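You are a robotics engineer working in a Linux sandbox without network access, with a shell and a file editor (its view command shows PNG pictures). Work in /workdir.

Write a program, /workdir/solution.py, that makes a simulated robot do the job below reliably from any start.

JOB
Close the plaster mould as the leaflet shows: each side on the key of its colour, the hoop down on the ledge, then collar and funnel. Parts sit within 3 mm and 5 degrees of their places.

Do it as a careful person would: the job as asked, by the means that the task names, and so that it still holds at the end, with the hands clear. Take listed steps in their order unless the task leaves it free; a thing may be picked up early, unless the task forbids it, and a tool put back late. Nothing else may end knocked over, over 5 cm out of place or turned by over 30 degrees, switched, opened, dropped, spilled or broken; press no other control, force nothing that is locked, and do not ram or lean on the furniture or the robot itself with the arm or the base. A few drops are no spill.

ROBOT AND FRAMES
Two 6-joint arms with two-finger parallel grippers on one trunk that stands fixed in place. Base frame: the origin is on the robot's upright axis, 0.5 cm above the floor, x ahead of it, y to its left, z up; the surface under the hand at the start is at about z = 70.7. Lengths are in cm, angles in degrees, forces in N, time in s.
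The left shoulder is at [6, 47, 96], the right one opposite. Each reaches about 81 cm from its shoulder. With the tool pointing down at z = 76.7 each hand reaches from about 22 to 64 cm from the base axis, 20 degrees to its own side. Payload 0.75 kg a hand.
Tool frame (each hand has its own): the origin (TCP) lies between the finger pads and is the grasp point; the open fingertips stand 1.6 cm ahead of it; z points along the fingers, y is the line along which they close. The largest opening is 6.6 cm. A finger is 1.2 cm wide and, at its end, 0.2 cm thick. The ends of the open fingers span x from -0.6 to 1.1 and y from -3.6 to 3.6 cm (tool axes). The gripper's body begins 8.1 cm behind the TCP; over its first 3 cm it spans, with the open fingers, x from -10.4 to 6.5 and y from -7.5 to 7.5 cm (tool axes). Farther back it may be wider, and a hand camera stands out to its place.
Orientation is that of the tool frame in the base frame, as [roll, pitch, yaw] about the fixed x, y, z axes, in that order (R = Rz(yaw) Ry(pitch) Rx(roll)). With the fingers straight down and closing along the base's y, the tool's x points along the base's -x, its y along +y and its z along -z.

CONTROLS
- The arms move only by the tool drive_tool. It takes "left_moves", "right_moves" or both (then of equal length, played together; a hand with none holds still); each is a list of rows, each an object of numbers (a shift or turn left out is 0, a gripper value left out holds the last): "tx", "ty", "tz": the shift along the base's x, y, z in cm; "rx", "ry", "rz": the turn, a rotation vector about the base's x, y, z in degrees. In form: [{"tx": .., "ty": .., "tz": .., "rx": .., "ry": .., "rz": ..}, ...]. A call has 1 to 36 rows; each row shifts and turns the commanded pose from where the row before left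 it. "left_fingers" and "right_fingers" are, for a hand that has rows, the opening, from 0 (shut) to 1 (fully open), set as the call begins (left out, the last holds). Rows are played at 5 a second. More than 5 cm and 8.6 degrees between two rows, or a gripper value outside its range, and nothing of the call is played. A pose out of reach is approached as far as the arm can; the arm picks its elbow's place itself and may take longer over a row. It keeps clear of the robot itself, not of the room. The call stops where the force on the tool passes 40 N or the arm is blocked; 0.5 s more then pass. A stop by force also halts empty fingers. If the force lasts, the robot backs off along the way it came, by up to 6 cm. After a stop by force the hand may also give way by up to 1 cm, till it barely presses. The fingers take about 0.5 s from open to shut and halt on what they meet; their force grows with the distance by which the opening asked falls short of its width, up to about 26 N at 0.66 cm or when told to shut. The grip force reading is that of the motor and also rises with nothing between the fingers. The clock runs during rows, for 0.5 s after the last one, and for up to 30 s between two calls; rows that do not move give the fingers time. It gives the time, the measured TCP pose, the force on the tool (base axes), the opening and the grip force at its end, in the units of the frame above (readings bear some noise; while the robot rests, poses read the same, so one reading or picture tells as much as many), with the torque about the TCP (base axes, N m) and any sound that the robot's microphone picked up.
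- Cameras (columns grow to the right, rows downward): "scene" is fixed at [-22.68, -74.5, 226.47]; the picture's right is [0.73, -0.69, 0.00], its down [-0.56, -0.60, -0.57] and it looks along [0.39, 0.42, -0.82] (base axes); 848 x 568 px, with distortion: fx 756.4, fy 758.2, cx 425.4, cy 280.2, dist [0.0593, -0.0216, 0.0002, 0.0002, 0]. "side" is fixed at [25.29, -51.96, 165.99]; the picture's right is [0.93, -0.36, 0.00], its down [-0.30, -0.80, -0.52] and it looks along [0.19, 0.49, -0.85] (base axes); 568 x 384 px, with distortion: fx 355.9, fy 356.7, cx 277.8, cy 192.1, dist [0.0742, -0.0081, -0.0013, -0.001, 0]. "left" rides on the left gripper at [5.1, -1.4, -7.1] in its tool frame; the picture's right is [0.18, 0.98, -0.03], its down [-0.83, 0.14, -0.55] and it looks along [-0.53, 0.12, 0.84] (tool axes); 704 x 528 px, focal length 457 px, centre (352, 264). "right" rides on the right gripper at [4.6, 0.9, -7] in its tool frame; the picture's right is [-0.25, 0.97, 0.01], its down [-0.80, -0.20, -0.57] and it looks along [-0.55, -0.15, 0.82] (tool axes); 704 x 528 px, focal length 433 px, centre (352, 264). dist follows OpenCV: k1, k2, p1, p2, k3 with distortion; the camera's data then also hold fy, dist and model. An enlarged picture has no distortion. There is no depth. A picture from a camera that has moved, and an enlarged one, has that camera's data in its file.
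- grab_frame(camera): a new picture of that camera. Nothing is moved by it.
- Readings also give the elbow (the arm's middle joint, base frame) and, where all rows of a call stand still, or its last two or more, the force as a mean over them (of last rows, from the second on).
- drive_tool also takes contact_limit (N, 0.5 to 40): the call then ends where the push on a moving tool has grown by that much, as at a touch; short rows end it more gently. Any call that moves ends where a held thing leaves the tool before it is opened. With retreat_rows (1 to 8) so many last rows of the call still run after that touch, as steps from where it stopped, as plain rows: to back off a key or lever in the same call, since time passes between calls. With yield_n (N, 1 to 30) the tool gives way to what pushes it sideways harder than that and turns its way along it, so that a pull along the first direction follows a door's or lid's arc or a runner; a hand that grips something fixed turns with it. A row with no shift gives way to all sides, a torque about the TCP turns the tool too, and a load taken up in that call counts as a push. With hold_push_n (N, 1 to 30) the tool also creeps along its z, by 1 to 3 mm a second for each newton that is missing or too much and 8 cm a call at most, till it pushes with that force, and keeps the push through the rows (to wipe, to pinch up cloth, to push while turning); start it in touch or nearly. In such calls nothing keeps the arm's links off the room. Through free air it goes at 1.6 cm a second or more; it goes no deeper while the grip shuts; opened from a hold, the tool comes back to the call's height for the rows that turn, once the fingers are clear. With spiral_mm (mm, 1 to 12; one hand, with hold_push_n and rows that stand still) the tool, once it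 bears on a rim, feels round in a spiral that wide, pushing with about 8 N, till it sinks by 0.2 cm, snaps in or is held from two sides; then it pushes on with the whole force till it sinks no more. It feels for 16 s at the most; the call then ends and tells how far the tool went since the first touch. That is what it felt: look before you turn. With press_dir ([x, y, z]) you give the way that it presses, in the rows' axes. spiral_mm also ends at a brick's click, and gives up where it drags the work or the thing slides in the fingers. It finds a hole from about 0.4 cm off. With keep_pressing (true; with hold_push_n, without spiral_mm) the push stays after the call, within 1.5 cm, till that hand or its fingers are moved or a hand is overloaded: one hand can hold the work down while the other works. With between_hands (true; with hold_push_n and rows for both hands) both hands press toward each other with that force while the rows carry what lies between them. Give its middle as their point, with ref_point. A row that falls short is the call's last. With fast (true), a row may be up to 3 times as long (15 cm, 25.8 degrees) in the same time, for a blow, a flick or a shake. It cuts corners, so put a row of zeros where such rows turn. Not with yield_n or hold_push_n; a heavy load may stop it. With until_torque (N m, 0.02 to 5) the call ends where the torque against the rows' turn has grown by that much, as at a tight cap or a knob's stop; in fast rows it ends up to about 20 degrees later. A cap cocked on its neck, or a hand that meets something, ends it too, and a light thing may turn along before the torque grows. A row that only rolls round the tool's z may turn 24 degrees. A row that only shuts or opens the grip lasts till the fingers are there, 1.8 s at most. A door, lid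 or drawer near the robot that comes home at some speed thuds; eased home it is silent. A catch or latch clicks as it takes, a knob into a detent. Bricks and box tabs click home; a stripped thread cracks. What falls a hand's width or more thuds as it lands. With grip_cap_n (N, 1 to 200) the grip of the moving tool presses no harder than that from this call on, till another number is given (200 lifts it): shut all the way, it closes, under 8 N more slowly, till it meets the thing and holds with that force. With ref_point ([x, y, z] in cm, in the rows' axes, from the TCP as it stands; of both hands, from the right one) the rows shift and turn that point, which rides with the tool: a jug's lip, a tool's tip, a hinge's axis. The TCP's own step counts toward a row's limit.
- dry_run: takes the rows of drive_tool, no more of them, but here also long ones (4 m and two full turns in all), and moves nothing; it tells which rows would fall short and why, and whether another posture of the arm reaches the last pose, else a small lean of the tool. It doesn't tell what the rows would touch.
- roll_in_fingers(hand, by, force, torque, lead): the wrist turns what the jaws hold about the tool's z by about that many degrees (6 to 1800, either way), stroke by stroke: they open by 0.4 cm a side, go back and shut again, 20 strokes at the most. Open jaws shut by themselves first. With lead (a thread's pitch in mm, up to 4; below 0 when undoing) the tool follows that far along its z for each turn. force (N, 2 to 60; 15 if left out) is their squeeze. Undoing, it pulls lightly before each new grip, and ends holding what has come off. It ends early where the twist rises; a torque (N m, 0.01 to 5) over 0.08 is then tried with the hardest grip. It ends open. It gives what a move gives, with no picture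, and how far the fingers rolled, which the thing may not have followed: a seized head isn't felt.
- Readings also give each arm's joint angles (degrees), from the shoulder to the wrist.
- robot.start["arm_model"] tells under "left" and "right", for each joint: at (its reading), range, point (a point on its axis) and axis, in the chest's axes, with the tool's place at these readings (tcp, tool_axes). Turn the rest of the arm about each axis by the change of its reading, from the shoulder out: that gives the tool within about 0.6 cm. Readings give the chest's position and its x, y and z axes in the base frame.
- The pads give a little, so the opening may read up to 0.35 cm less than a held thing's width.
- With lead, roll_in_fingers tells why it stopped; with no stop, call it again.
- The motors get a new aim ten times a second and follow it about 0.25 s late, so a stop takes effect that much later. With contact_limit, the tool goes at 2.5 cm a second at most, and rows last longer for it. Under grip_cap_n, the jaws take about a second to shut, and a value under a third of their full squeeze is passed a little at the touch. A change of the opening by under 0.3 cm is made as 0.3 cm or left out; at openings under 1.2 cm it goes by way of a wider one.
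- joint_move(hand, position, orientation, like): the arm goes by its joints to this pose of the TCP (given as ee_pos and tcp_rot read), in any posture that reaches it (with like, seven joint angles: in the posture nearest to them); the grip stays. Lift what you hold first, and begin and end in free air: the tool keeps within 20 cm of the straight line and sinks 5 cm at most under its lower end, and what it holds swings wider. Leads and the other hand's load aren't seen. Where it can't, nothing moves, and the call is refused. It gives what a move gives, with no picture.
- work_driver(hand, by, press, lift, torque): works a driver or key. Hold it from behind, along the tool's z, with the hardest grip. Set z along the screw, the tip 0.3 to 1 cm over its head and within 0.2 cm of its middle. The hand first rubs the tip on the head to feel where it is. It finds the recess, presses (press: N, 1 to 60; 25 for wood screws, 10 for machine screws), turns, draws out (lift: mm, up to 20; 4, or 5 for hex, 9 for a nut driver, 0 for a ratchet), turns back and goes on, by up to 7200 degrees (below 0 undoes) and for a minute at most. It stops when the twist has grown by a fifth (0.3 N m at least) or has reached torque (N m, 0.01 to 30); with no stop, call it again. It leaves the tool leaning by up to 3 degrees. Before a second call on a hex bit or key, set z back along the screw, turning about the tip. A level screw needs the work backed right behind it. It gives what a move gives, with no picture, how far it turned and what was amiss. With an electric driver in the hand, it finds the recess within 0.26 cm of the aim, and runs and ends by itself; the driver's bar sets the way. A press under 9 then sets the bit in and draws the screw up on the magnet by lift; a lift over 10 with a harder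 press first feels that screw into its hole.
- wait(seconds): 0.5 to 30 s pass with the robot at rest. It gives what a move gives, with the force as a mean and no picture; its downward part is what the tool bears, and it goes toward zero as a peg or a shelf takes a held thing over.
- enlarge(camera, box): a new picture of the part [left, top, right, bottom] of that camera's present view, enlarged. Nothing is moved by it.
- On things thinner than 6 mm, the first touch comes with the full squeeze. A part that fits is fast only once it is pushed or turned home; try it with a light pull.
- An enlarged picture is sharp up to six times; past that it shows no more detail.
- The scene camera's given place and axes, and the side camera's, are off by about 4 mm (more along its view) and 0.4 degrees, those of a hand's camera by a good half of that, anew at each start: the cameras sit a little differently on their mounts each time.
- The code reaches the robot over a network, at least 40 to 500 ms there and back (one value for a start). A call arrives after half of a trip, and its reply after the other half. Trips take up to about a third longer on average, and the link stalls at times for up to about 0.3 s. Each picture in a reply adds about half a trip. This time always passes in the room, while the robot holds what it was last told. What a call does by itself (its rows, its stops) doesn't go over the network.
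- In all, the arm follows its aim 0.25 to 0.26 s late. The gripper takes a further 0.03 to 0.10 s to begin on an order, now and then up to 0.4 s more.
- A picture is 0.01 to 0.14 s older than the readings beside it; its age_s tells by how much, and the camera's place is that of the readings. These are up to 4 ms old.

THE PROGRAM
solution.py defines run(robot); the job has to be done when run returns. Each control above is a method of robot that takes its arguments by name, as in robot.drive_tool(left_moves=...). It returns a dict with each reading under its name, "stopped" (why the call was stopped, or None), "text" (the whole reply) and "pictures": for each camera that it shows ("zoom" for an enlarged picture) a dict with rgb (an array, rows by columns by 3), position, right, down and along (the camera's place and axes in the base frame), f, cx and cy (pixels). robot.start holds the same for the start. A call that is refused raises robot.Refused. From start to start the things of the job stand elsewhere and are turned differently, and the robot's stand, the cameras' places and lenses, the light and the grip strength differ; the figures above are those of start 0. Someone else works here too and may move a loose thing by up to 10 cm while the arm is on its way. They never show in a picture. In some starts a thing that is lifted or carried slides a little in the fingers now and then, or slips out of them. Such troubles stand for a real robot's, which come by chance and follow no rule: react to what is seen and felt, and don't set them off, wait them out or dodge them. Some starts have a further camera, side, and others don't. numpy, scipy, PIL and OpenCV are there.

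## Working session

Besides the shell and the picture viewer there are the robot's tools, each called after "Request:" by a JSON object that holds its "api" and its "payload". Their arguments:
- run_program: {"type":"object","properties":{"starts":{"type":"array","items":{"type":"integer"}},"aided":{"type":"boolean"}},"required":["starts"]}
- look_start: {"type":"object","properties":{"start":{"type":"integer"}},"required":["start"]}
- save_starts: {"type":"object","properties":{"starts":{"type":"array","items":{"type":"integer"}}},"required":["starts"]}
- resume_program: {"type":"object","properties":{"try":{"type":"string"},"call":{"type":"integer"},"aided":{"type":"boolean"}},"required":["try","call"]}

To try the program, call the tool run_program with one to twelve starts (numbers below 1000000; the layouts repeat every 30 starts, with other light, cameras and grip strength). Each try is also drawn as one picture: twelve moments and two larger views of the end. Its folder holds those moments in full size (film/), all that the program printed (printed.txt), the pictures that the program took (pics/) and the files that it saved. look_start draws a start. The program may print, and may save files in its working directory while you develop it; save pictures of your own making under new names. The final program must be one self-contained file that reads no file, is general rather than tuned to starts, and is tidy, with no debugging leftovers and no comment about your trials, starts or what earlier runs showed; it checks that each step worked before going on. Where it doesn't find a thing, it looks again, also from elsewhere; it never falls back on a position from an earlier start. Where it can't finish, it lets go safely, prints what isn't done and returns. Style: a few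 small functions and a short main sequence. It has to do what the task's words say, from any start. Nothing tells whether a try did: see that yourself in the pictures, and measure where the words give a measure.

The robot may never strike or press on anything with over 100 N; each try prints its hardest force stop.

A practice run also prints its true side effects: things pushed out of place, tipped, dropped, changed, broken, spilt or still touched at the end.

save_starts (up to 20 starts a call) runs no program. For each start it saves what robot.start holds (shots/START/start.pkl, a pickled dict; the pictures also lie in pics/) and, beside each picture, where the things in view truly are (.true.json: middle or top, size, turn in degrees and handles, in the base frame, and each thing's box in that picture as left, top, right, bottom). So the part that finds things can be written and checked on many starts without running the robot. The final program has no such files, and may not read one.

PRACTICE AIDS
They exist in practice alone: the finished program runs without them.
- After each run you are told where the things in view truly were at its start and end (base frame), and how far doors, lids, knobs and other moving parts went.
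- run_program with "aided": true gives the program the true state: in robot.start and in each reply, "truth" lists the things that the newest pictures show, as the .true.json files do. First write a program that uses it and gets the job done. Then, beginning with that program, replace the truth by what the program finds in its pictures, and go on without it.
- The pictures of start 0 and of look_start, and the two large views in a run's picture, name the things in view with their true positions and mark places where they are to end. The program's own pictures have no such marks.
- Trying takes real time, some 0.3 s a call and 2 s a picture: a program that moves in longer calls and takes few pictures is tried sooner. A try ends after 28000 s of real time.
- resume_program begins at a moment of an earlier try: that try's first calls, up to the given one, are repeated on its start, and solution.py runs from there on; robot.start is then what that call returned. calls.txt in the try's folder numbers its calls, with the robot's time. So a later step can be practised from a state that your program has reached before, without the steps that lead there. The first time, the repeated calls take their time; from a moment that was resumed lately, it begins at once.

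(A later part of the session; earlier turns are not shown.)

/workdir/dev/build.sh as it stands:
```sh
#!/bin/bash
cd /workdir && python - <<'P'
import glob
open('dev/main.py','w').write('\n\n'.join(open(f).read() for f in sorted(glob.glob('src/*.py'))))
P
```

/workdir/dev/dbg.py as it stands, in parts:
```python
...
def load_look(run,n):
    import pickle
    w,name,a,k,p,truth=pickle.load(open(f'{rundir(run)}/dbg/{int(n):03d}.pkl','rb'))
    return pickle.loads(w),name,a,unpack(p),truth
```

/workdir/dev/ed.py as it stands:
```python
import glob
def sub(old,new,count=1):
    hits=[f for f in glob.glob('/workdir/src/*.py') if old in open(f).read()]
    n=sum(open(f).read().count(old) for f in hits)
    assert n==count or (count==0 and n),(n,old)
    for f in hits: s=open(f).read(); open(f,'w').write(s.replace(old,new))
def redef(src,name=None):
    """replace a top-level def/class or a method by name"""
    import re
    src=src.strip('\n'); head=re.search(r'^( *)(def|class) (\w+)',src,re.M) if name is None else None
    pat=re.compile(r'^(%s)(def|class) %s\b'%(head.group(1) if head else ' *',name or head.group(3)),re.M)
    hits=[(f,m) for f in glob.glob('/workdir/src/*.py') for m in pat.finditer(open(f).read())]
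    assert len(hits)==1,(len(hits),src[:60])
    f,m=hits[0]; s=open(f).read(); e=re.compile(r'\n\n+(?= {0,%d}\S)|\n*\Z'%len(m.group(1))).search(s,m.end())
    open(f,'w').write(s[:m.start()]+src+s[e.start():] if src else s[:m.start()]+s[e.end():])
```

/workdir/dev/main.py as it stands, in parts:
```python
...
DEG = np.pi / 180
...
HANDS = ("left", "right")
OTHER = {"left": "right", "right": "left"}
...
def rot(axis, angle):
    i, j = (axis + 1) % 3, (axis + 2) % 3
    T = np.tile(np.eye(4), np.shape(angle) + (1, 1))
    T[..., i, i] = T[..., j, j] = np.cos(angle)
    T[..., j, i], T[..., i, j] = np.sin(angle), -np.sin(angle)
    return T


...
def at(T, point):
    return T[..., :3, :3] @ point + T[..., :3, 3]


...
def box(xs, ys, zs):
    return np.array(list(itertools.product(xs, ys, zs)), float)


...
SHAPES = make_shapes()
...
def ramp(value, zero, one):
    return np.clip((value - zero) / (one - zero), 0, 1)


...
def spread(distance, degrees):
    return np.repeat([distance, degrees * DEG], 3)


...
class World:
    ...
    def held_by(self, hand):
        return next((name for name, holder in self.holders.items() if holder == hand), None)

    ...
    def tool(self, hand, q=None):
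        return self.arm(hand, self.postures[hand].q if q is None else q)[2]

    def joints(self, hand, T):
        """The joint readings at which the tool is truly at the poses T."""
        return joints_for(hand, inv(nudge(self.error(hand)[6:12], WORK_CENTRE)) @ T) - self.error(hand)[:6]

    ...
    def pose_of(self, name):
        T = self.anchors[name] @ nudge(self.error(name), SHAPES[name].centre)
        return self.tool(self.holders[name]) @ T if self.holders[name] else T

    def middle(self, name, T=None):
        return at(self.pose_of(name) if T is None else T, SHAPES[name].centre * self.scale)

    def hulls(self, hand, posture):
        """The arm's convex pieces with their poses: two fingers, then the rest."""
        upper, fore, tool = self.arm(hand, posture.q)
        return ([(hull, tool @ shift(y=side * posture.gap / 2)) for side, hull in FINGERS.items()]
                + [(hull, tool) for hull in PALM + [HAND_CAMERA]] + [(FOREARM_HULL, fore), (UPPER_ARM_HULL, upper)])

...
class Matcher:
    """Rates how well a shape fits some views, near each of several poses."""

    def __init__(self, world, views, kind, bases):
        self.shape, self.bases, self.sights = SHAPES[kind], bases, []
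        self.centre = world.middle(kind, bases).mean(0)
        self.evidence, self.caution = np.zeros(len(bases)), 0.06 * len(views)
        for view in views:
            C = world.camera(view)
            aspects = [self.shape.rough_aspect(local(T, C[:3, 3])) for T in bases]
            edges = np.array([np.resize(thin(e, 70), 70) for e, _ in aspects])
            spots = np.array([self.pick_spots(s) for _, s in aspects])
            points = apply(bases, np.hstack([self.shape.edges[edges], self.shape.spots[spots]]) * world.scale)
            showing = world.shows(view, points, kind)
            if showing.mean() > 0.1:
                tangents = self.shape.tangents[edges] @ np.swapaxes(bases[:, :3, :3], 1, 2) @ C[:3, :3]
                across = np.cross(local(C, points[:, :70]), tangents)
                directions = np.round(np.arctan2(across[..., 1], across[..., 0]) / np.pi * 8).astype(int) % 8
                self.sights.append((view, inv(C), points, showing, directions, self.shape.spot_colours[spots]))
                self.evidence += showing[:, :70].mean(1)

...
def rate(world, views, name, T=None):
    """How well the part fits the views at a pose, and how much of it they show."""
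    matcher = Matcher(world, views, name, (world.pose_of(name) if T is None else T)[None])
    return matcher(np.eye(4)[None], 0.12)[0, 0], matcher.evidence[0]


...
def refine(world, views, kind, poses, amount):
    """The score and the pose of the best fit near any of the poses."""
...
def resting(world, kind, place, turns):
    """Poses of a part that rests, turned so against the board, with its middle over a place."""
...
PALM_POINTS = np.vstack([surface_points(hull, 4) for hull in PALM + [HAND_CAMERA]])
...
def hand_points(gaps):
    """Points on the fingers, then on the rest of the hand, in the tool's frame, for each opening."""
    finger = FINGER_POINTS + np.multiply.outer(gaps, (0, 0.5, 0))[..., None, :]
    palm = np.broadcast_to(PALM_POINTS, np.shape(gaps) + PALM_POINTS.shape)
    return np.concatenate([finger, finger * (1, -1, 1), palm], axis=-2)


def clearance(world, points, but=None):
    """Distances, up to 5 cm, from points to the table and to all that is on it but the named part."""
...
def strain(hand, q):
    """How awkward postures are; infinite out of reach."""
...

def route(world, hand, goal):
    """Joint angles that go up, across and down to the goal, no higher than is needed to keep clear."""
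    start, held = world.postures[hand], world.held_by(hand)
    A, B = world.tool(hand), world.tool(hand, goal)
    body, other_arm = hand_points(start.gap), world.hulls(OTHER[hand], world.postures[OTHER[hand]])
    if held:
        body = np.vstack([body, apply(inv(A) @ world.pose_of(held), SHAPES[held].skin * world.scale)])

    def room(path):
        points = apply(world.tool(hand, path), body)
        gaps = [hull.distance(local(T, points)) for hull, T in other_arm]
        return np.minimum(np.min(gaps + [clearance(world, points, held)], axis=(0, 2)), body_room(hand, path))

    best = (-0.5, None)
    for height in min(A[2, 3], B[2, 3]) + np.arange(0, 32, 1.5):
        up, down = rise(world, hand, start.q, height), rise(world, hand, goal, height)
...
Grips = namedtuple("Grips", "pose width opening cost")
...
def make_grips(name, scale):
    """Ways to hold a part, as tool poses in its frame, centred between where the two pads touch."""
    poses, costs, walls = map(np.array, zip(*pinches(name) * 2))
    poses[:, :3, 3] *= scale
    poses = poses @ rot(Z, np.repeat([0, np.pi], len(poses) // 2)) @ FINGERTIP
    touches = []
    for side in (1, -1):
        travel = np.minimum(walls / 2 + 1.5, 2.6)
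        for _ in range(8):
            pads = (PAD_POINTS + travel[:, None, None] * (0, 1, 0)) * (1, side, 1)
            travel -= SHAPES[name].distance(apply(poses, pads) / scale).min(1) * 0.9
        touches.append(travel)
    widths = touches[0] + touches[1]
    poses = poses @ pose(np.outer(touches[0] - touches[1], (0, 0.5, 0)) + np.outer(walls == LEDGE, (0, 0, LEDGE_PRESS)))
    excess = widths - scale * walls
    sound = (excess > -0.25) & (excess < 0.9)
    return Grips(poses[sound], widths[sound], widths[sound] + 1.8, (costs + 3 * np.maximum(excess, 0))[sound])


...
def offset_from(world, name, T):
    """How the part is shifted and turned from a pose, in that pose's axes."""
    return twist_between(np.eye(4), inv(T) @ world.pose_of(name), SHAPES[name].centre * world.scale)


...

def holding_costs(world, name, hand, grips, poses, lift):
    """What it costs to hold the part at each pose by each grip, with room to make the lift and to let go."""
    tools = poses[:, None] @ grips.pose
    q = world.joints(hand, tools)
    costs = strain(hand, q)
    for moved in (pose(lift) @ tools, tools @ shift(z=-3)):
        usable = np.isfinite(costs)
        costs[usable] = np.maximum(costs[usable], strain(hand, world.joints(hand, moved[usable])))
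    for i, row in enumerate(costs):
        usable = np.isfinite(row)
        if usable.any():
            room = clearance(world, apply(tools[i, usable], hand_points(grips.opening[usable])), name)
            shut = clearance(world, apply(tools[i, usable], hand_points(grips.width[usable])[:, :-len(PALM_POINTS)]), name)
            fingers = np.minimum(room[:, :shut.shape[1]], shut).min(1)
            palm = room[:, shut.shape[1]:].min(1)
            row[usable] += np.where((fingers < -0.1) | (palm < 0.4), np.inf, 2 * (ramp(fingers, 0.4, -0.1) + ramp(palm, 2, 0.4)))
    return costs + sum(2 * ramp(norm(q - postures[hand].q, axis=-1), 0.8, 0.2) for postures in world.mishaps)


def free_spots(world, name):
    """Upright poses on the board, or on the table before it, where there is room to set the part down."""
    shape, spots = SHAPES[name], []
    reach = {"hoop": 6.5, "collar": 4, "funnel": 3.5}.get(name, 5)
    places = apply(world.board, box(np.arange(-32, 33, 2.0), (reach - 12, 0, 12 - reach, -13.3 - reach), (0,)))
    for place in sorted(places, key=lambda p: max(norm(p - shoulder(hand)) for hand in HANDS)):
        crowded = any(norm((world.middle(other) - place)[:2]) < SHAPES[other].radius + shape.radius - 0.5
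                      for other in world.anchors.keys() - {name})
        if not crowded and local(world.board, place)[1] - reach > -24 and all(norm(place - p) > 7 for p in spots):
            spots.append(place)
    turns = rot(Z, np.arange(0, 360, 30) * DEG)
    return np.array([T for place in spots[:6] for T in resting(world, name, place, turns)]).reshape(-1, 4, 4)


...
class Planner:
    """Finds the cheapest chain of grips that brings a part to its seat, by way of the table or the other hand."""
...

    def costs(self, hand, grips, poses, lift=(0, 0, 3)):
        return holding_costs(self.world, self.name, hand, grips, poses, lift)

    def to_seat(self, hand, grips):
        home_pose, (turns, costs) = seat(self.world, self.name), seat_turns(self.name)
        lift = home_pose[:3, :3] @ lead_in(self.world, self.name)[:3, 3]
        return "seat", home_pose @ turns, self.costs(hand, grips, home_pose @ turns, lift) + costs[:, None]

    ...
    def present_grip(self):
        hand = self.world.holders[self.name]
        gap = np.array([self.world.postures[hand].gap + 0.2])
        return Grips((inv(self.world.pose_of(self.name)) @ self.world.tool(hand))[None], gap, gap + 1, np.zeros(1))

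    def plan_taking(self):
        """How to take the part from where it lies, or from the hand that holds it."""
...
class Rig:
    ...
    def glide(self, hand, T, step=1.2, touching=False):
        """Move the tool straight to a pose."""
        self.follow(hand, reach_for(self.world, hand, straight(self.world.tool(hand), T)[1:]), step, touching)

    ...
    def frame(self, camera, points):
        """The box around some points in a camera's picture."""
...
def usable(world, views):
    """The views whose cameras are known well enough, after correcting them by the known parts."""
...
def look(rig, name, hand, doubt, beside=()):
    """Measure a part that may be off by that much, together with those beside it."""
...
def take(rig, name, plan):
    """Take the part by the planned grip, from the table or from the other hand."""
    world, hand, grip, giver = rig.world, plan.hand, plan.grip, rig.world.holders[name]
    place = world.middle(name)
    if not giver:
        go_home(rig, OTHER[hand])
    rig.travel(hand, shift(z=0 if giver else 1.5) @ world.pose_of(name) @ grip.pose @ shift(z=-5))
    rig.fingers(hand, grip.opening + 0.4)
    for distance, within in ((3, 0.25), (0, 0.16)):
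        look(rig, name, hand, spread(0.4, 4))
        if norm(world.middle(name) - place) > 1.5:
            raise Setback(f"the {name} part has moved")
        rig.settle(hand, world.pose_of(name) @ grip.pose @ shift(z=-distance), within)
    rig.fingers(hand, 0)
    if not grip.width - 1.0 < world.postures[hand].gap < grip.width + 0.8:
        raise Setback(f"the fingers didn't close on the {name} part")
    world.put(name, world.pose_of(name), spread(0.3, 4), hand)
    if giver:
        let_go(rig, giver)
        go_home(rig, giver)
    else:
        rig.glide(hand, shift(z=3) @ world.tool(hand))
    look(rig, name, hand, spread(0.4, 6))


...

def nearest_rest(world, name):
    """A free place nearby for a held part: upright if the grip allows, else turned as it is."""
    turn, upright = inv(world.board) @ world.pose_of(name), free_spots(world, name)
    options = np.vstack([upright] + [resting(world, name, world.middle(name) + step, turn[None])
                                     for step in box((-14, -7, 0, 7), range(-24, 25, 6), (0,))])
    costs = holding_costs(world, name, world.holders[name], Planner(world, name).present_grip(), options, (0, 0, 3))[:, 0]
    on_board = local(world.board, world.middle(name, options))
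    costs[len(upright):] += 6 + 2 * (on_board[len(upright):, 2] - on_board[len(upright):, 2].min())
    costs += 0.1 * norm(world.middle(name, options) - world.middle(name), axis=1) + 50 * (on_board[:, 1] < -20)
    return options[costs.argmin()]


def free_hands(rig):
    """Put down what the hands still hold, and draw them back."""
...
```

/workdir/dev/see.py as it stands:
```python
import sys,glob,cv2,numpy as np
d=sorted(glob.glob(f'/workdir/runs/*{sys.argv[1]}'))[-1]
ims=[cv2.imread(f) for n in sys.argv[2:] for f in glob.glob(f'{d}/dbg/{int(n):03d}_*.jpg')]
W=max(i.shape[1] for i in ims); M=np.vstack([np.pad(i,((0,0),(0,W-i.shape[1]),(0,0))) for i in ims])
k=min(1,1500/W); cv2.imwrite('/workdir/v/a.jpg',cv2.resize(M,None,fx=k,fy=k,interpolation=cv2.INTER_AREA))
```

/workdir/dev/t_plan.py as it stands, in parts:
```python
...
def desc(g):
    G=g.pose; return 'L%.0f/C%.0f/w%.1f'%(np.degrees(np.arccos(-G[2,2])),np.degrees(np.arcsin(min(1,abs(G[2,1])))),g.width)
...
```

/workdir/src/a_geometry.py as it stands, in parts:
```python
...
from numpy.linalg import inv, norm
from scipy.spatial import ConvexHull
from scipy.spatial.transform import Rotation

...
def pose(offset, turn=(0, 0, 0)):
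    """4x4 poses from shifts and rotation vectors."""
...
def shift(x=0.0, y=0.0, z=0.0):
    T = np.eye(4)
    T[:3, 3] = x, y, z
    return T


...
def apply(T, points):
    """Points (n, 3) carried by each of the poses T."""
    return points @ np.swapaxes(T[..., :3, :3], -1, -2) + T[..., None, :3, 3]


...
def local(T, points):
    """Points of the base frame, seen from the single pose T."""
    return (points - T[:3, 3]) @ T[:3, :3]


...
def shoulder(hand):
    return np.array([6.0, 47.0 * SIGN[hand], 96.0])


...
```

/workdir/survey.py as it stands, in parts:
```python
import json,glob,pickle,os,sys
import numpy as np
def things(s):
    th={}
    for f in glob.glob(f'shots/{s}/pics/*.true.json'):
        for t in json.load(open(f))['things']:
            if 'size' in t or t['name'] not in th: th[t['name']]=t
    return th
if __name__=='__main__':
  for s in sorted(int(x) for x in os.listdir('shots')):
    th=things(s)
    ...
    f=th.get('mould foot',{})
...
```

```bash
cd /workdir; export OMP_NUM_THREADS=1 OPENBLAS_NUM_THREADS=1; awk -F'[][ ]' '$2>=302 && $2<=420' runs/023_start213/log.txt | cut -c1-170; awk '$1>=369 && $1<=420' runs/023_start213/moves.txt | cut -c1-170; python dev/see.py 023_start213 317 326 369 381
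```

```text
[302 624s]  look hoop leri 0.79/0.9 chg (-0.01 0.09 -0.01|0.3 0.0 -0.3) seat (-0.02 0.17 0.01|0.4 -0.1 -0.0) 
[302 624s] PLAN collar right seat 5.1 L50 C0 b-130 z1.8 w3.85 cam-
[308 637s]  look collar rile 0.77/0.9 chg (0.00 0.00 -0.01|0.2 0.0 0.0) 
[311 641s]  look collar leri 0.75/0.8 chg (0.00 0.00 -0.00|0.0 0.0 0.0) 
[314 648s]  grip 3.23 31.9
[317 650s]  look collar rile 0.28/0.9 chg (-3.68 1.04 1.62|-12.0 -4.4 -23.3) 
[317 650s] PLAN collar right table 9.9 L59 C10 b-50 z-0.7 w3.32 cam-
[321 674s]  look collar lescri 0.80/1.4 chg (3.15 1.33 -2.01|9.5 15.1 3.7) 
[327 685s]  look collar scsiri 0.80/1.8 chg (-0.04 -0.04 -0.07|-0.0 0.6 0.5) 
[329 694s] PLAN collar right seat 5.0 L50 C0 b-115 z1.8 w3.85 cam-
[334 697s]  look collar scsiri 0.38/2.3 chg (-0.38 -4.28 -1.01|48.9 -14.6 5.9) 
[334 697s] SETBACK look the collar part isn't where it was expected
[356 731s] recheck missing ['collar']
[356 731s] survey ['black', 'blue', 'collar', 'foot', 'funnel', 'green', 'hoop', 'red']
[356 731s] PLAN collar right seat 5.4 L50 C0 b70 z1.8 w3.85 cam-
[361 749s]  look collar leri 0.71/0.9 chg (0.01 0.02 -0.03|-0.3 0.1 1.0) 
[364 753s]  look collar leri 0.72/1.1 chg (-0.01 -0.01 -0.00|0.2 0.2 0.2) 
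[366 759s]  grip 3.21 31.3
[369 761s]  look collar leri 0.69/0.7 chg (-0.39 -0.27 0.02|1.4 1.4 -0.4) 
[369 761s] PLAN collar right seat 1.6 L48 C1 b69 z1.8 w3.38 cam-
[369 761s] SETBACK travel the right arm has no free way
[372 766s]  look collar leri 0.68/0.8 chg (0.00 -0.06 -0.02|0.1 -0.0 1.0) 
[376 774s]  look collar lescri 0.76/1.5 chg (0.01 0.19 -0.01|0.6 -0.1 -0.6) 
[381 781s]  look collar lescri 0.75/1.5 chg (-0.02 -0.05 0.10|-1.5 0.7 0.3) 
[385 786s]  look collar lescri 0.70/1.5 chg (-0.01 -0.07 0.10|-0.8 0.5 0.7) 
[389 791s]  look collar scleri 0.72/1.4 chg (-0.04 -0.03 0.14|-3.6 2.3 -2.8) 
[389 791s] SETBACK withdraw the collar part doesn't come to rest on the table
[393 797s]  look collar lescri 0.75/1.5 chg (-0.06 -0.01 -0.10|0.7 1.2 -1.8) 
[396 807s]  look collar leri 0.67/0.9 chg (-0.03 0.09 -0.13|0.6 -0.4 1.5) 
[400 812s]  look collar leri 0.76/0.9 chg (-0.37 0.12 0.08|7.2 12.3 4.0) 
[403 818s]  look collar leri 0.75/0.9 chg (-0.18 0.09 0.18|5.2 9.0 -1.0) 
[406 822s]  look collar leri 0.70/1.0 chg (-0.22 0.26 -0.25|14.5 18.7 1.7) 
[406 822s] SETBACK withdraw the collar part doesn't come to rest on the table
[409 827s]  look collar leri 0.78/1.0 chg (-0.02 0.05 0.06|1.0 1.8 -1.0) 
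[413 835s]  look collar lescri 0.73/1.0 chg (0.09 0.04 -0.08|-0.2 -0.0 -0.3) 
[418 842s]  look collar lesiri 0.64/1.1 chg (-0.02 0.05 -0.04|0.1 -0.1 -0.3) 
370 r [ 26.  52.  69.  61.  31. -84.] miss [ 0.01 -0.23  0.03 -0.17 -0.01  0.37] [0.03 0.01 0.22] (1.2, False) {} [8.3, 4.6, -7.1]
373 r [ 50.  57.  51. -51.  72.  98.] miss [ 0.02 -0.09 -0.08 -1.    0.35  0.1 ] [ 0.18 -0.13  0.4 ] (2.5,) {} [0.2, 1.1, 0.3]
377 r [ 50.  58.  52. -52.  70.  99.] miss [-0.02  0.21  0.58 -0.4  -0.33  0.09] [-0.04 -0.15 -0.44] (1.2, False) {} [-1.0, -0.6, 3.3]
378 r [ 50.  60.  52. -52.  69. 100.] miss [-0.02  0.72  0.48  0.65 -0.09 -1.  ] [-0.35 -0.24 -1.16] (0.5, True) {} [-0.9, -0.8, 7.4]
382 r [ 50.  61.  50. -52.  71.  98.] miss [ 0.    0.59  0.95  0.3  -0.39 -0.62] [-0.35 -0.26 -1.2 ] (0.5, True) {} [-7.4, -8.1, 8.3]
386 r [ 50.  62.  47. -51.  73.  97.] miss [-0.03  0.57  0.53  0.26  0.14 -0.66] [-0.28 -0.32 -0.93] (0.5, True) {} [-6.6, -6.1, 5.5]
390 r [ 50.  59.  46. -51.  75.  95.] miss [ 0.01 -0.12  0.08 -0.39 -0.25  0.5 ] [0.11 0.05 0.17] (1.2, False) {} [0.5, -0.4, -5.2]
394 r [ 28.  48.  68.  46.  29. -72.] miss [ 0.1  -0.09 -0.12  1.22 -0.3  -0.61] [0.09 0.26 0.35] (2.5,) {} [0.9, 0.5, 0.1]
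397 r [ 28.  49.  69.  48.  27. -74.] miss [ 0.12  0.11  0.15  0.1  -0.21  0.05] [-0.09  0.06 -0.2 ] (1.2, False) {} [1.5, -1.1, 2.0]
398 r [ 28.  50.  69.  50.  26. -76.] miss [ 0.11  0.19  0.2  -0.19  0.03  0.11] [-0.21  0.02 -0.37] (0.5, True) {} [0.4, -1.4, 3.2]
401 r [ 30.  54.  56.  16.  40. -40.] miss [-0.12  0.22  0.37  0.11  0.07 -0.47] [-0.15 -0.21 -0.5 ] (0.5, True) {} [-6.8, -4.6, 2.6]
404 r [ 32.  63.  35.   7.  61. -33.] miss [-0.    0.05  0.28  0.02 -0.06 -0.04] [-0.09 -0.05 -0.23] (0.5, True) {} [-9.3, -7.3, 1.6]
407 r [ 32.  61.  31.   6.  66. -32.] miss [-0.09 -0.5   0.61  0.34 -0.55 -0.31] [0.05 0.03 0.26] (1.2, False) {} [1.2, -0.2, -5.4]
410 r [41. 51. 62.  3. 68. 98.] miss [-0.11 -0.26 -0.17 -0.28  0.13  0.22] [ 0.22 -0.06  0.33] (2.5,) {} [-2.3, -1.3, 1.2]
414 r [41. 53. 61.  3. 67. 98.] miss [-0.07  0.1  -0.45  0.05  0.44 -0.06] [0.08 0.01 0.12] (1.2, False) {} [-6.2, -5.4, 0.1]
415 r [41. 54. 61.  3. 65. 98.] miss [ 0.02  0.31 -0.25  0.08  0.14  0.05] [-0.04  0.03 -0.17] (0.5, True) {} [-7.1, -5.2, 2.8]
420 r [41. 49. 61.  3. 70. 98.] miss [ 0.05  0.77 -0.12  0.07  0.16  0.08] [-0.19 -0.07 -0.68] (1.2, False) {} [0.5, 0.5, -3.7]
```

View /workdir/v/a.jpg

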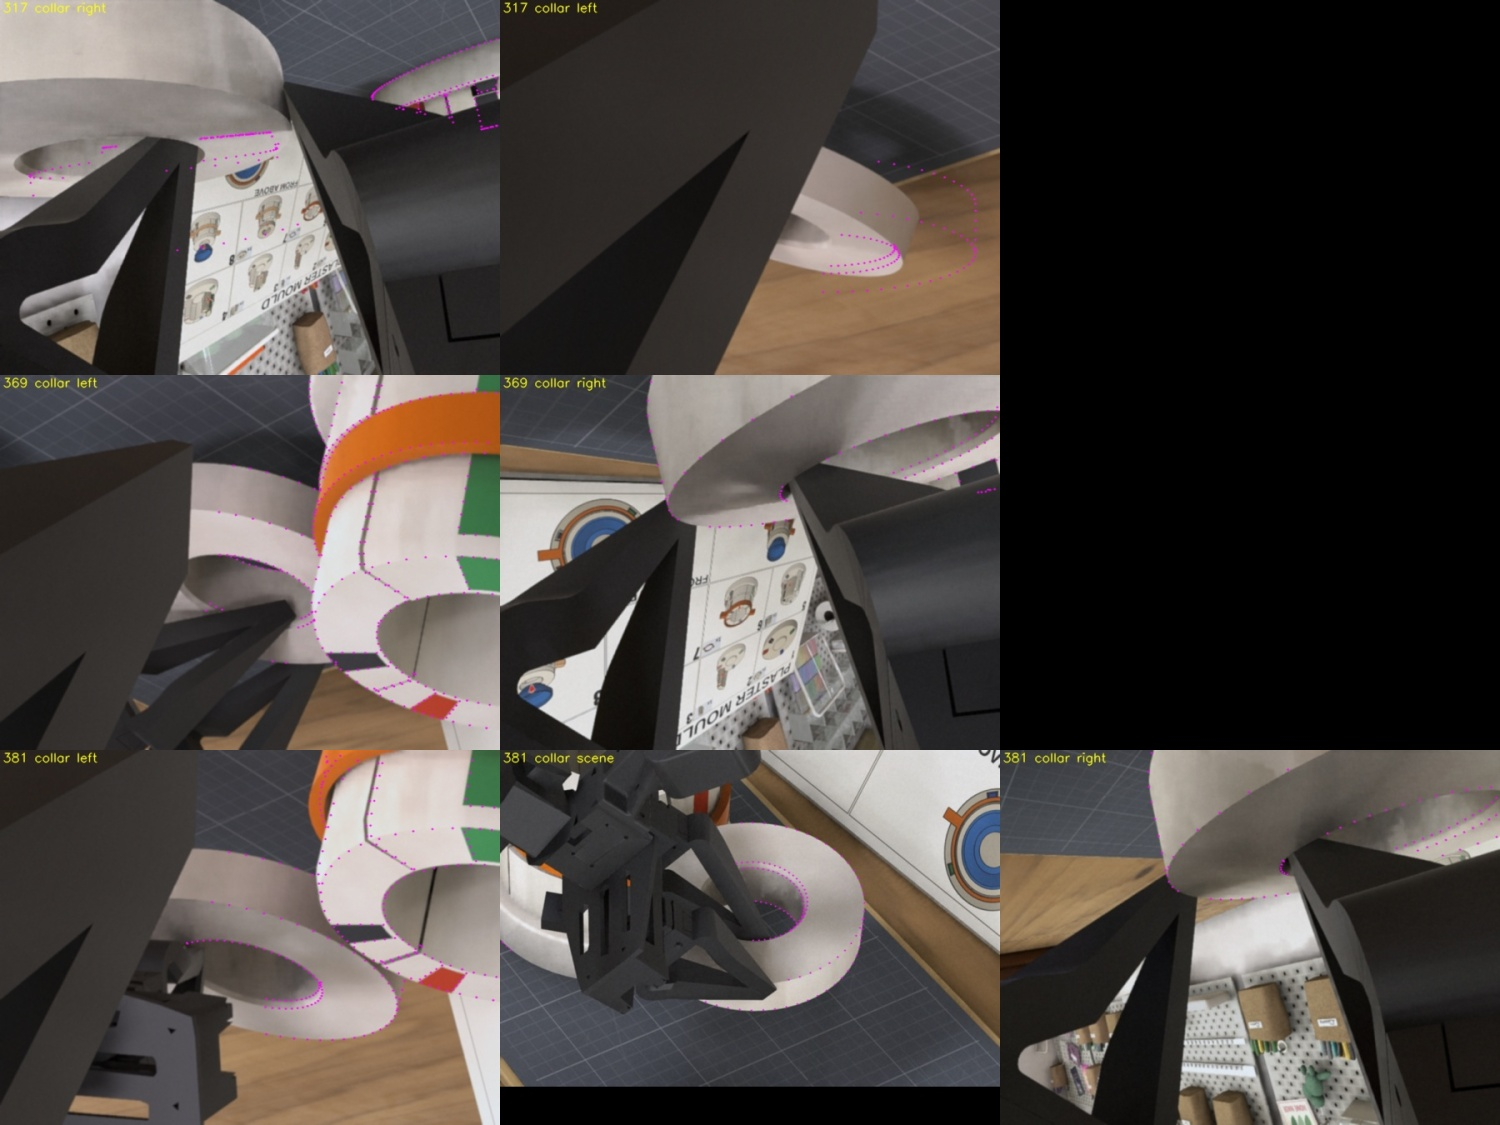

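```bash
cd /workdir; export OMP_NUM_THREADS=1 OPENBLAS_NUM_THREADS=1; python - <<'E'
import sys,pickle; sys.path.insert(0,'dev')
from dbg import *
for n in (308,311,317,321,327,334,361,369,372,376,381,385,389,393,396,400,403,406,413,418):
    w,name,a,v,t=load_look('023_start213',n); T=inv(w.board)@w.pose_of('collar')
    hp=apply(w.tool('right'),hand_points(w.postures['right'].gap)); c=clearance(w,hp,'collar')
    print(n,T[:3,3],'tilt %.1f'%np.degrees(np.arccos(T[2,2])),'foot',local(w.board,w.pose_of('foot')[:3,3]),'fing %.2f palm %.2f'%(c[:-len(PALM_POINTS)].min(),c[-len(PALM_POINTS):].min()),PALM_POINTS[c[-len(PALM_POINTS):].argmin()],'part %.2f'%clearance(w,apply(w.pose_of('collar'),SHAPES['collar'].skin*w.scale),'collar').min())
w,name,a,v,t=load_look('023_start213',317); print([(x.camera,rate(w,[x],name)) for x in v]); vs=usable(w,v)
for d in (spread(.4,6),spread(.7,9),spread(1.2,15)):
    s,T=refine(w,vs,name,w.pose_of(name)[None],d); print(s,offset_from(w,name,T)/spread(1,1),[rate(w,[x],name,T) for x in vs])
E
python dev/see.py 023_start213 327 334 389 400
```

```text
308 [32.89  5.06 -0.1 ] tilt 0.2 foot [-0.01  0.22 -0.09] fing 5.00 palm 5.00 [ -3.7  -7.5 -10. ] part -0.11
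311 [32.89  5.07 -0.11] tilt 0.0 foot [-0.01  0.22 -0.09] fing 3.28 palm 4.36 [ 6.5  2.2 -6.8] part -0.11
317 [32.94  4.9   2.42] tilt 0.5 foot [-0.01  0.22 -0.09] fing 3.79 palm 4.94 [ 6.5  2.2 -6.8] part 2.39
321 [13.9   0.21  9.85] tilt 0.5 foot [-0.01  0.22 -0.09] fing 2.63 palm 3.00 [ 6.5 -2.2 -6.8] part 1.92
327 [14.13  0.11  7.27] tilt 0.0 foot [ 0.    0.22 -0.1 ] fing 0.94 palm 5.00 [ -3.7  -7.5 -10. ] part 0.14
334 [14.06  0.14  7.2 ] tilt 0.6 foot [ 0.02  0.21 -0.11] fing 4.19 palm 5.00 [ -3.7  -7.5 -10. ] part 0.10
361 [14.12  0.03  0.  ] tilt 0.3 foot [ 0.09  0.16 -0.02] fing 3.86 palm 2.72 [ 6.5  2.2 -6.8] part -0.01
369 [14.2  -0.19  2.45] tilt 0.4 foot [ 0.1   0.15 -0.04] fing 3.93 palm 3.20 [ 6.5  2.2 -8.8] part 1.04
372 [13.82 -0.48  5.24] tilt 1.6 foot [ 0.1   0.15 -0.04] fing 5.00 palm 5.00 [ -3.7  -7.5 -10. ] part -0.37
376 [13.84 -0.23  7.89] tilt 1.0 foot [ 0.1   0.15 -0.04] fing 5.00 palm 4.34 [ 1.9  7.5 -7.3] part 0.65
381 [13.71  0.46  6.87] tilt 1.9 foot [ 0.1   0.15 -0.04] fing 2.97 palm 3.43 [ 1.9  7.5 -7.3] part 0.26
385 [13.69  0.45  6.91] tilt 1.8 foot [ 0.1   0.15 -0.04] fing 3.00 palm 3.24 [ 1.9  7.5 -7.3] part 0.27
389 [13.62  0.35  6.63] tilt 1.7 foot [ 0.1   0.15 -0.04] fing 2.79 palm 2.97 [ 1.9  7.5 -7.3] part 0.17
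393 [13.56  0.32  9.57] tilt 5.4 foot [ 0.1   0.15 -0.04] fing 5.00 palm 4.91 [ 1.9  7.5 -7.3] part 1.76
396 [14.32 -0.1   7.91] tilt 0.9 foot [ 0.1   0.16 -0.04] fing 5.00 palm 5.00 [ -3.7  -7.5 -10. ] part 0.72
400 [13.98  0.24  5.94] tilt 0.5 foot [ 0.1   0.16 -0.04] fing 5.00 palm 5.00 [ -3.7  -7.5 -10. ] part 0.19
403 [13.74  0.18  6.07] tilt 0.6 foot [ 0.1   0.16 -0.04] fing 5.00 palm 5.00 [ -3.7  -7.5 -10. ] part 0.28
406 [13.93  0.1   5.79] tilt 0.3 foot [ 0.09  0.15 -0.03] fing 5.00 palm 5.00 [ -3.7  -7.5 -10. ] part 0.04
413 [13.93 -8.25  2.15] tilt 0.4 foot [ 0.1   0.15 -0.04] fing 1.59 palm 5.00 [ -3.7  -7.5 -10. ] part 1.10
418 [14.02 -7.95 -0.01] tilt 0.2 foot [ 0.09  0.16 -0.04] fing 0.64 palm 4.47 [-3.7  0.  -7.3] part -0.02
[('left', (np.float64(0.10814763626519887), np.float64(0.15714285714285714))), ('right', (np.float64(0.3910091411903595), np.float64(0.5)))]
0.41639887093374683 [ 0.79 -0.05 -0.63  8.47 -8.42  1.93] [(np.float64(0.5147637531664624), np.float64(0.34285714285714286)), (np.float64(0.22302611050928947), np.float64(0.18571428571428572))]
0.5083725272807139 [ 0.63  0.05 -0.67 10.21 -9.11  9.36] [(np.float64(0.5294982925209535), np.float64(0.4714285714285714)), (np.float64(0.09664622746335673), np.float64(0.1))]
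0.4851143480185306 [ 0.56  0.25 -0.65 10.17 -9.05 -5.94] [(np.float64(0.40594103261863185), np.float64(0.5857142857142857)), (np.float64(0.23508121032476825), np.float64(0.12857142857142856))]
```

View /workdir/v/a.jpg

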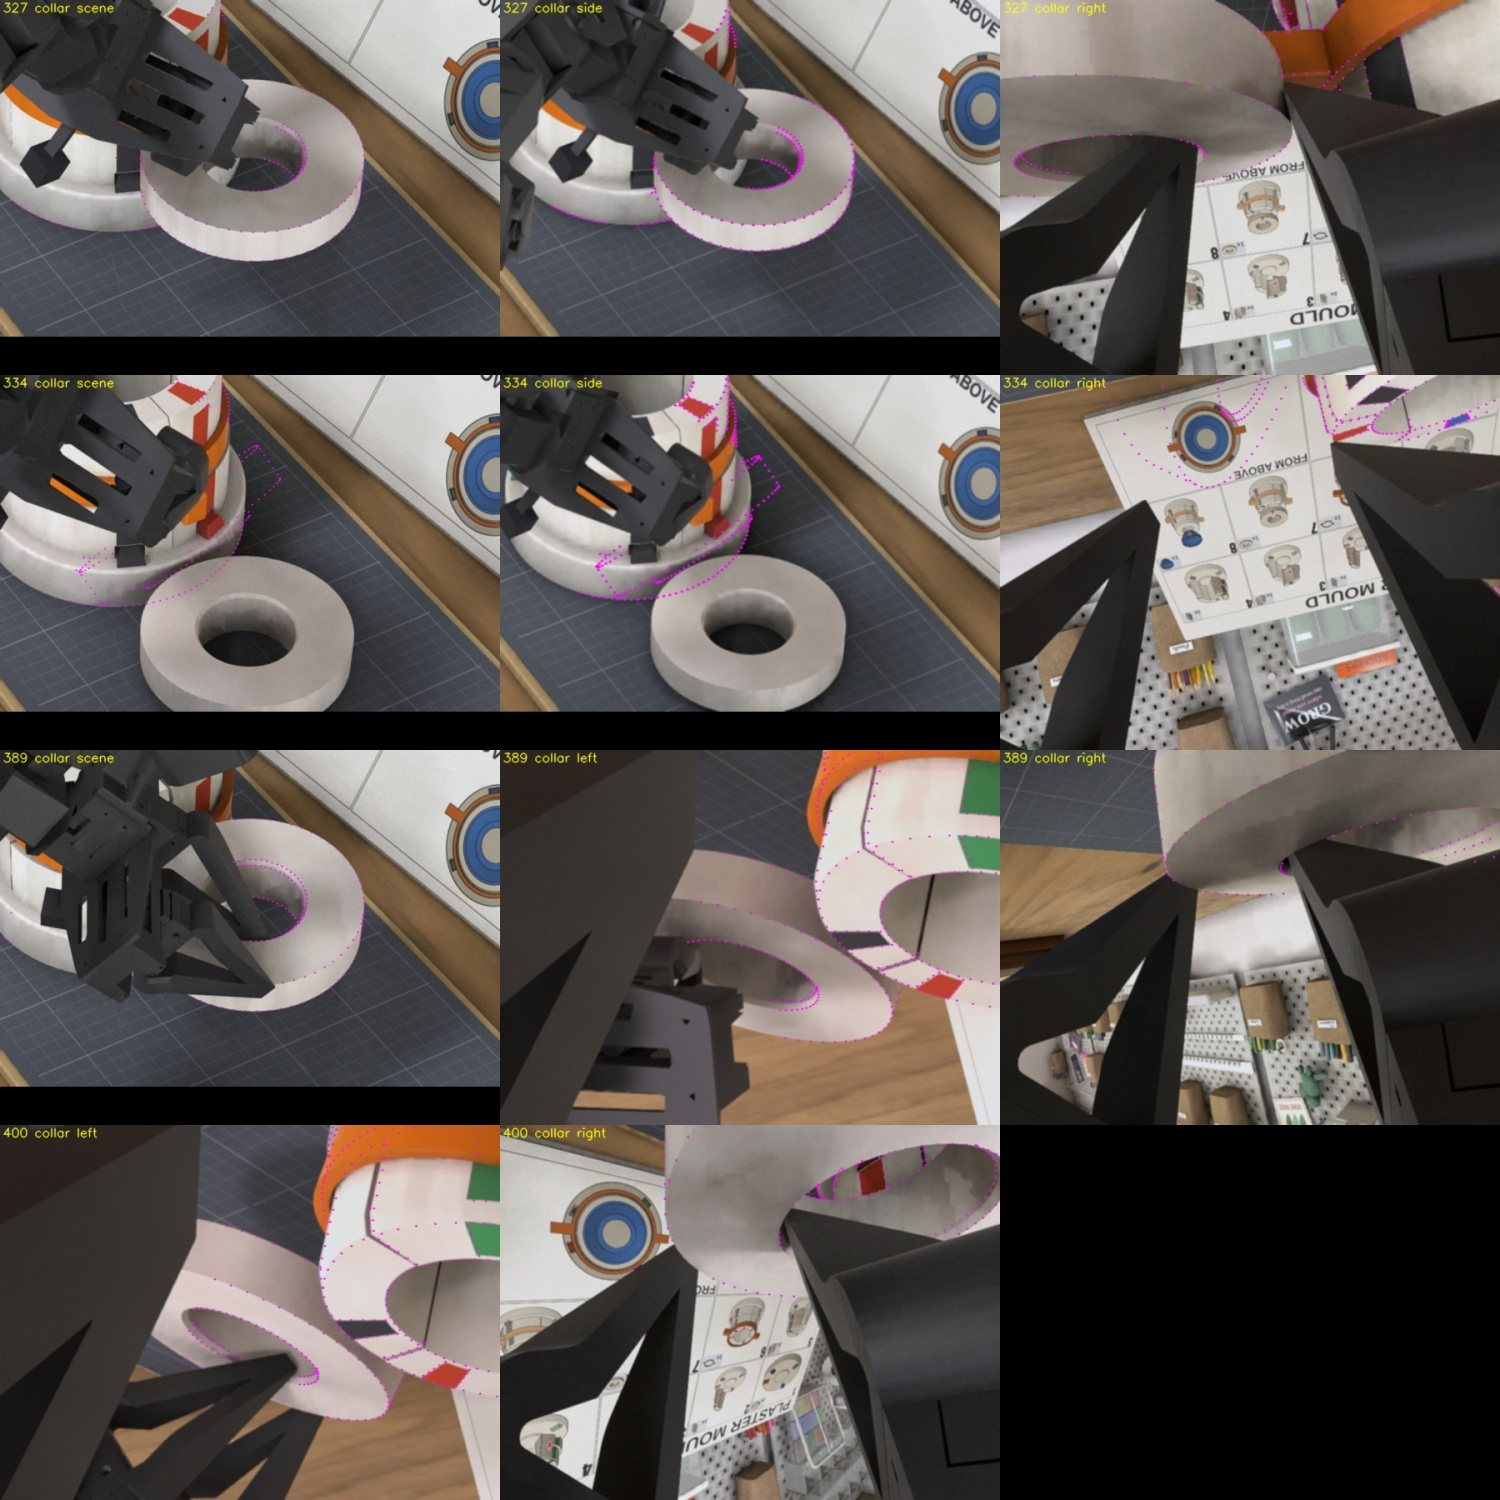

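```bash
cd /workdir; export OMP_NUM_THREADS=1 OPENBLAS_NUM_THREADS=1; cat dev/t_plan.py; cat > /tmp/e.py <<'E'
import sys; sys.path.insert(0,'dev')
from ed import *
sub("from scipy.spatial import ConvexHull\n","from scipy.spatial import ConvexHull, KDTree\n")
redef('''
def holding_costs(world, name, hand, grips, poses, lift):
    """What it costs to hold the part at each pose by each grip, with room to make the lift and to let go."""
    costs = np.zeros((len(poses), len(grips.pose)))
    for row, T in zip(costs, poses):
        tools = T @ grips.pose
        for moved in (tools, pose(lift) @ tools, tools @ shift(z=-3)):
            usable = np.isfinite(row)
            row[usable] = np.maximum(row[usable], strain(hand, world.joints(hand, moved[usable])))
        usable = np.isfinite(row)
        if usable.any():
            room = clearance(world, apply(tools[usable], hand_points(grips.opening[usable])), name)
            shut = clearance(world, apply(tools[usable], hand_points(grips.width[usable])[:, :-len(PALM_POINTS)]), name)
            fingers = np.minimum(room[:, :shut.shape[1]], shut).min(1)
            palm = room[:, shut.shape[1]:].min(1)
            row[usable] += np.where((fingers < -0.1) | (palm < 0.4), np.inf, 2 * (ramp(fingers, 0.4, -0.1) + ramp(palm, 2, 0.4)))
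            q = world.joints(hand, tools[usable])
            row[usable] += sum(2 * ramp(norm(q - postures[hand].q, axis=1), 0.8, 0.2) for postures in world.mishaps)
    return costs
''')
redef('''
def elbow_room(world, name, points):
    """How far points lie, seen from above, from all parts but the named one."""
    others = [apply(world.pose_of(other), SHAPES[other].skin * world.scale) for other in world.anchors.keys() - {name}]
    return KDTree(np.vstack(others)[:, :2]).query(points[..., :2])[0]


def free_spots(world, name):
    """Upright poses on the board, or on the table before it, where there is room to set the part down."""
    shape, spots = SHAPES[name], []
    base = {"hoop": 6.5, "collar": 4, "funnel": 3.5}.get(name, 5)
    places = box(np.arange(-32, 33, 2.0), (base - 12, 0, 12 - base, -13.3 - base), (0,))
    places = apply(world.board, places[places[:, 1] - base > -24])
    roomy = elbow_room(world, name, places) > norm((shape.skin - shape.centre)[:, :2], axis=1).max() * world.scale + 1.5
    for place in sorted(places[roomy], key=lambda p: max(norm(p - shoulder(hand)) for hand in HANDS)):
        if all(norm(place - p) > 7 for p in spots):
            spots.append(place)
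    turns = rot(Z, np.arange(0, 360, 30) * DEG)
    return np.array([T for place in spots[:6] for T in resting(world, name, place, turns)]).reshape(-1, 4, 4)
''','free_spots')
redef('''
def nearest_rest(world, name):
    """A free place nearby for a held part: upright if the grip allows, else turned as it is."""
    turn, upright = inv(world.board) @ world.pose_of(name), free_spots(world, name)
    options = np.vstack([upright] + [resting(world, name, world.middle(name) + step, turn[None])
                                     for step in box((-14, -7, 0, 7), range(-24, 25, 6), (0,))])
    costs = holding_costs(world, name, world.holders[name], Planner(world, name).present_grip(), options, (0, 0, 3))[:, 0]
    crowded = elbow_room(world, name, apply(options, SHAPES[name].skin * world.scale)).min(1) < 1.5
    off_table = local(world.board, world.middle(name, options))[:, 1] < -20
    costs += 0.1 * norm(world.middle(name, options) - world.middle(name), axis=1) + 50 * (crowded | off_table)
    costs[len(upright):] += 6
    return options[costs.argmin()]
''')
sub('''def route(world, hand, goal):''','''def moving_points(world, hand):
    """Points on the hand and on what it holds, in the tool's frame."""
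    points, held = hand_points(world.postures[hand].gap), world.held_by(hand)
    if held:
        points = np.vstack([points, apply(inv(world.tool(hand)) @ world.pose_of(held), SHAPES[held].skin * world.scale)])
    return points


def way_out(world, hand):
    """A short level step after which nothing is above the hand and its load; zero if nothing is there now."""
    column = apply(pose(box((0,), (0,), range(10))) @ world.tool(hand), moving_points(world, hand))
    steps = box((0, -1.5, 1.5), (0, -1.5, 1.5), (0,))
    return max(steps, key=lambda step: min(clearance(world, column + step, world.held_by(hand)).min(), 0.5))


def route(world, hand, goal):''')
sub('''    body, other_arm = hand_points(start.gap), world.hulls(OTHER[hand], world.postures[OTHER[hand]])
    if held:
        body = np.vstack([body, apply(inv(A) @ world.pose_of(held), SHAPES[held].skin * world.scale)])
''','''    body, other_arm = moving_points(world, hand), world.hulls(OTHER[hand], world.postures[OTHER[hand]])
''')
sub('''        rig.glide(hand, shift(z=3) @ world.tool(hand))
    look(rig, name, hand, spread(0.4, 6))
''','''        lift(rig, hand)
    look(rig, name, hand, spread(0.4, 6))


def lift(rig, hand):
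    """Raise a held part a little, and bring it out from under any other."""
    rig.glide(hand, shift(z=3) @ rig.world.tool(hand))
    step = way_out(rig.world, hand)
    if step.any():
        rig.glide(hand, pose(step) @ rig.world.tool(hand))
''')
sub('''            rig.glide(hand, shift(z=3) @ world.tool(hand))
            try:''','''            lift(rig, hand)
            try:''')
sub("poses, lift):","poses, leeway):"); sub("pose(lift) @ tools","pose(leeway) @ tools"); sub("with room to make the lift and to let go","with room to shift it by the leeway and to let go")
sub('''poses, lift=(0, 0, 3)):
        return holding_costs(self.world, self.name, hand, grips, poses, lift)''','''poses, leeway=(0, 0, 3)):
        return holding_costs(self.world, self.name, hand, grips, poses, leeway)''')
sub("        lift = home_pose","        leeway = home_pose"); sub("home_pose @ turns, lift)","home_pose @ turns, leeway)")
sub('''    return Grips(poses[sound], widths[sound], widths[sound] + 1.8, (costs + 3 * np.maximum(excess, 0))[sound])''',
'''    costs += 3 * np.maximum(excess, 0) + 5 * np.maximum(excess - 0.4, 0)
    return Grips(poses[sound], widths[sound], widths[sound] + 1.8, costs[sound])''')
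sub('''        self.centre = world.middle(kind, bases).mean(0)
''','''        hand = world.holders.get(kind)
        self.centre = at(world.tool(hand), (0.4, 0, 1)) if hand else world.middle(kind, bases).mean(0)
''')
sub('"""Rates how well a shape fits some views, near each of several poses."""','"""Rates how well a shape fits some views, near each of several poses; a held part turns about the fingertips."""')
E
python /tmp/e.py; dev/build.sh; python - <<'E'
import sys,pickle; sys.path.insert(0,'dev')
from dbg import *
w,name,a,v,t=load_look('023_start213',317); vs=usable(w,v)
for d in (spread(.4,6),spread(.7,9),spread(1.2,15)):
    s,T=refine(w,vs,name,w.pose_of(name)[None],d); print(s,offset_from(w,name,T)/spread(1,1),np.array([rate(w,[x],name,T) for x in vs]).ravel())
w2,*_=load_look('023_start213',327); T=w.tool('right')@inv(w2.tool('right'))@w2.pose_of(name); print('true',offset_from(w,name,T)/spread(1,1),rate(w,vs,name,T),np.array([rate(w,[x],name,T) for x in vs]).ravel())
w,name=pickle.load(open('runs/023_start213/dbg/369_plan.pkl','rb')); print(way_out(w,'right'))
w,name=pickle.load(open('runs/023_start213/dbg/302_plan.pkl','rb')); import wrap; p=Planner(w,name).plan_taking(); print(p.hand,p.kind,p.cost,wrap.desc(p.grip))
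E
```

```text
import sys,pickle,time,glob; sys.path.insert(0,'dev'); sys.path.insert(0,'.')
from dbg import *
from survey import things
def world_of(s):
    th=things(s); w=World(); f=th['mould foot']; w.x[w.slots['scale']]=f['size'][0]/14-1.03
    for n,k in NAMES.items():
        t=th[k]; tilt=t.get('tilt',0); tilt=-93 if tilt==93 else tilt if tilt>30 else 0
        T=rot(Z,(t['yaw']+(90 if n=='hoop' else 0))*DEG)@rot(Y,tilt*DEG); T[:3,3]=t['centre']-w.middle(n,T); w.put(n,T,spread(.1,1))
    w.board=w.pose_of('foot'); w.leaflet=w.board@shift(8 if s==20 else 0)
    w.postures={h:Posture(np.array([0,-.5,2,0,1,0.]),6.6) for h in HANDS}
    return w
def desc(g):
    G=g.pose; return 'L%.0f/C%.0f/w%.1f'%(np.degrees(np.arccos(-G[2,2])),np.degrees(np.arcsin(min(1,abs(G[2,1])))),g.width)
if __name__=='__main__':
  for s in map(int,sys.argv[1:]):
    w=world_of(s); out=f'{s}:'; t0=time.time()
    for n in ORDER:
        P=Planner(w,n); out+=f' |{n[:4]}'
        if s==0: out+=f'({len(P.grips.cost)})'
        for k in range(4):
            try: p=P.plan_taking()
            except Setback: out+=' FAIL'; break
            out+=(f' {p.cost:.1f}' if k==0 else '')+f' {p.hand[0]}{desc(p.grip).replace("/C0","").split("/w")[0]}'+('' if p.kind=='seat' else '>'+p.kind.upper())
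            if p.kind=='seat': break
            w.postures[p.hand]=Posture(w.joints(p.hand,p.target@p.grip.pose),p.grip.width)
            w.put(n,p.target,spread(.1,1),p.hand if p.kind=='air' else None)
        w.put(n,seat(w,n),spread(.1,1))
    print(out,'%.0fs'%(time.time()-t0),flush=True)
0.7282224636475728 [  0.69  -0.34   0.31  -2.85 -12.93  -2.02] [0.79 0.53 0.59 0.21]
0.46289724942630767 [ 0.49 -0.01 -0.7   9.   -9.23 -4.38] [0.48 0.5  0.21 0.14]
0.43974163891574886 [  0.58  -0.49  -0.63   7.72 -10.67  -6.95] [0.52 0.47 0.19 0.27]
true [  0.71  -0.18   0.25   0.12 -13.26  20.7 ] (np.float64(0.5938001357301869), np.float64(0.7714285714285715)) [0.59 0.56 0.59 0.21]
[ 0.  -1.5  0. ]
right seat 6.822664997625672 L50 C0 b-130 z1.8 w3.85 cam-
```

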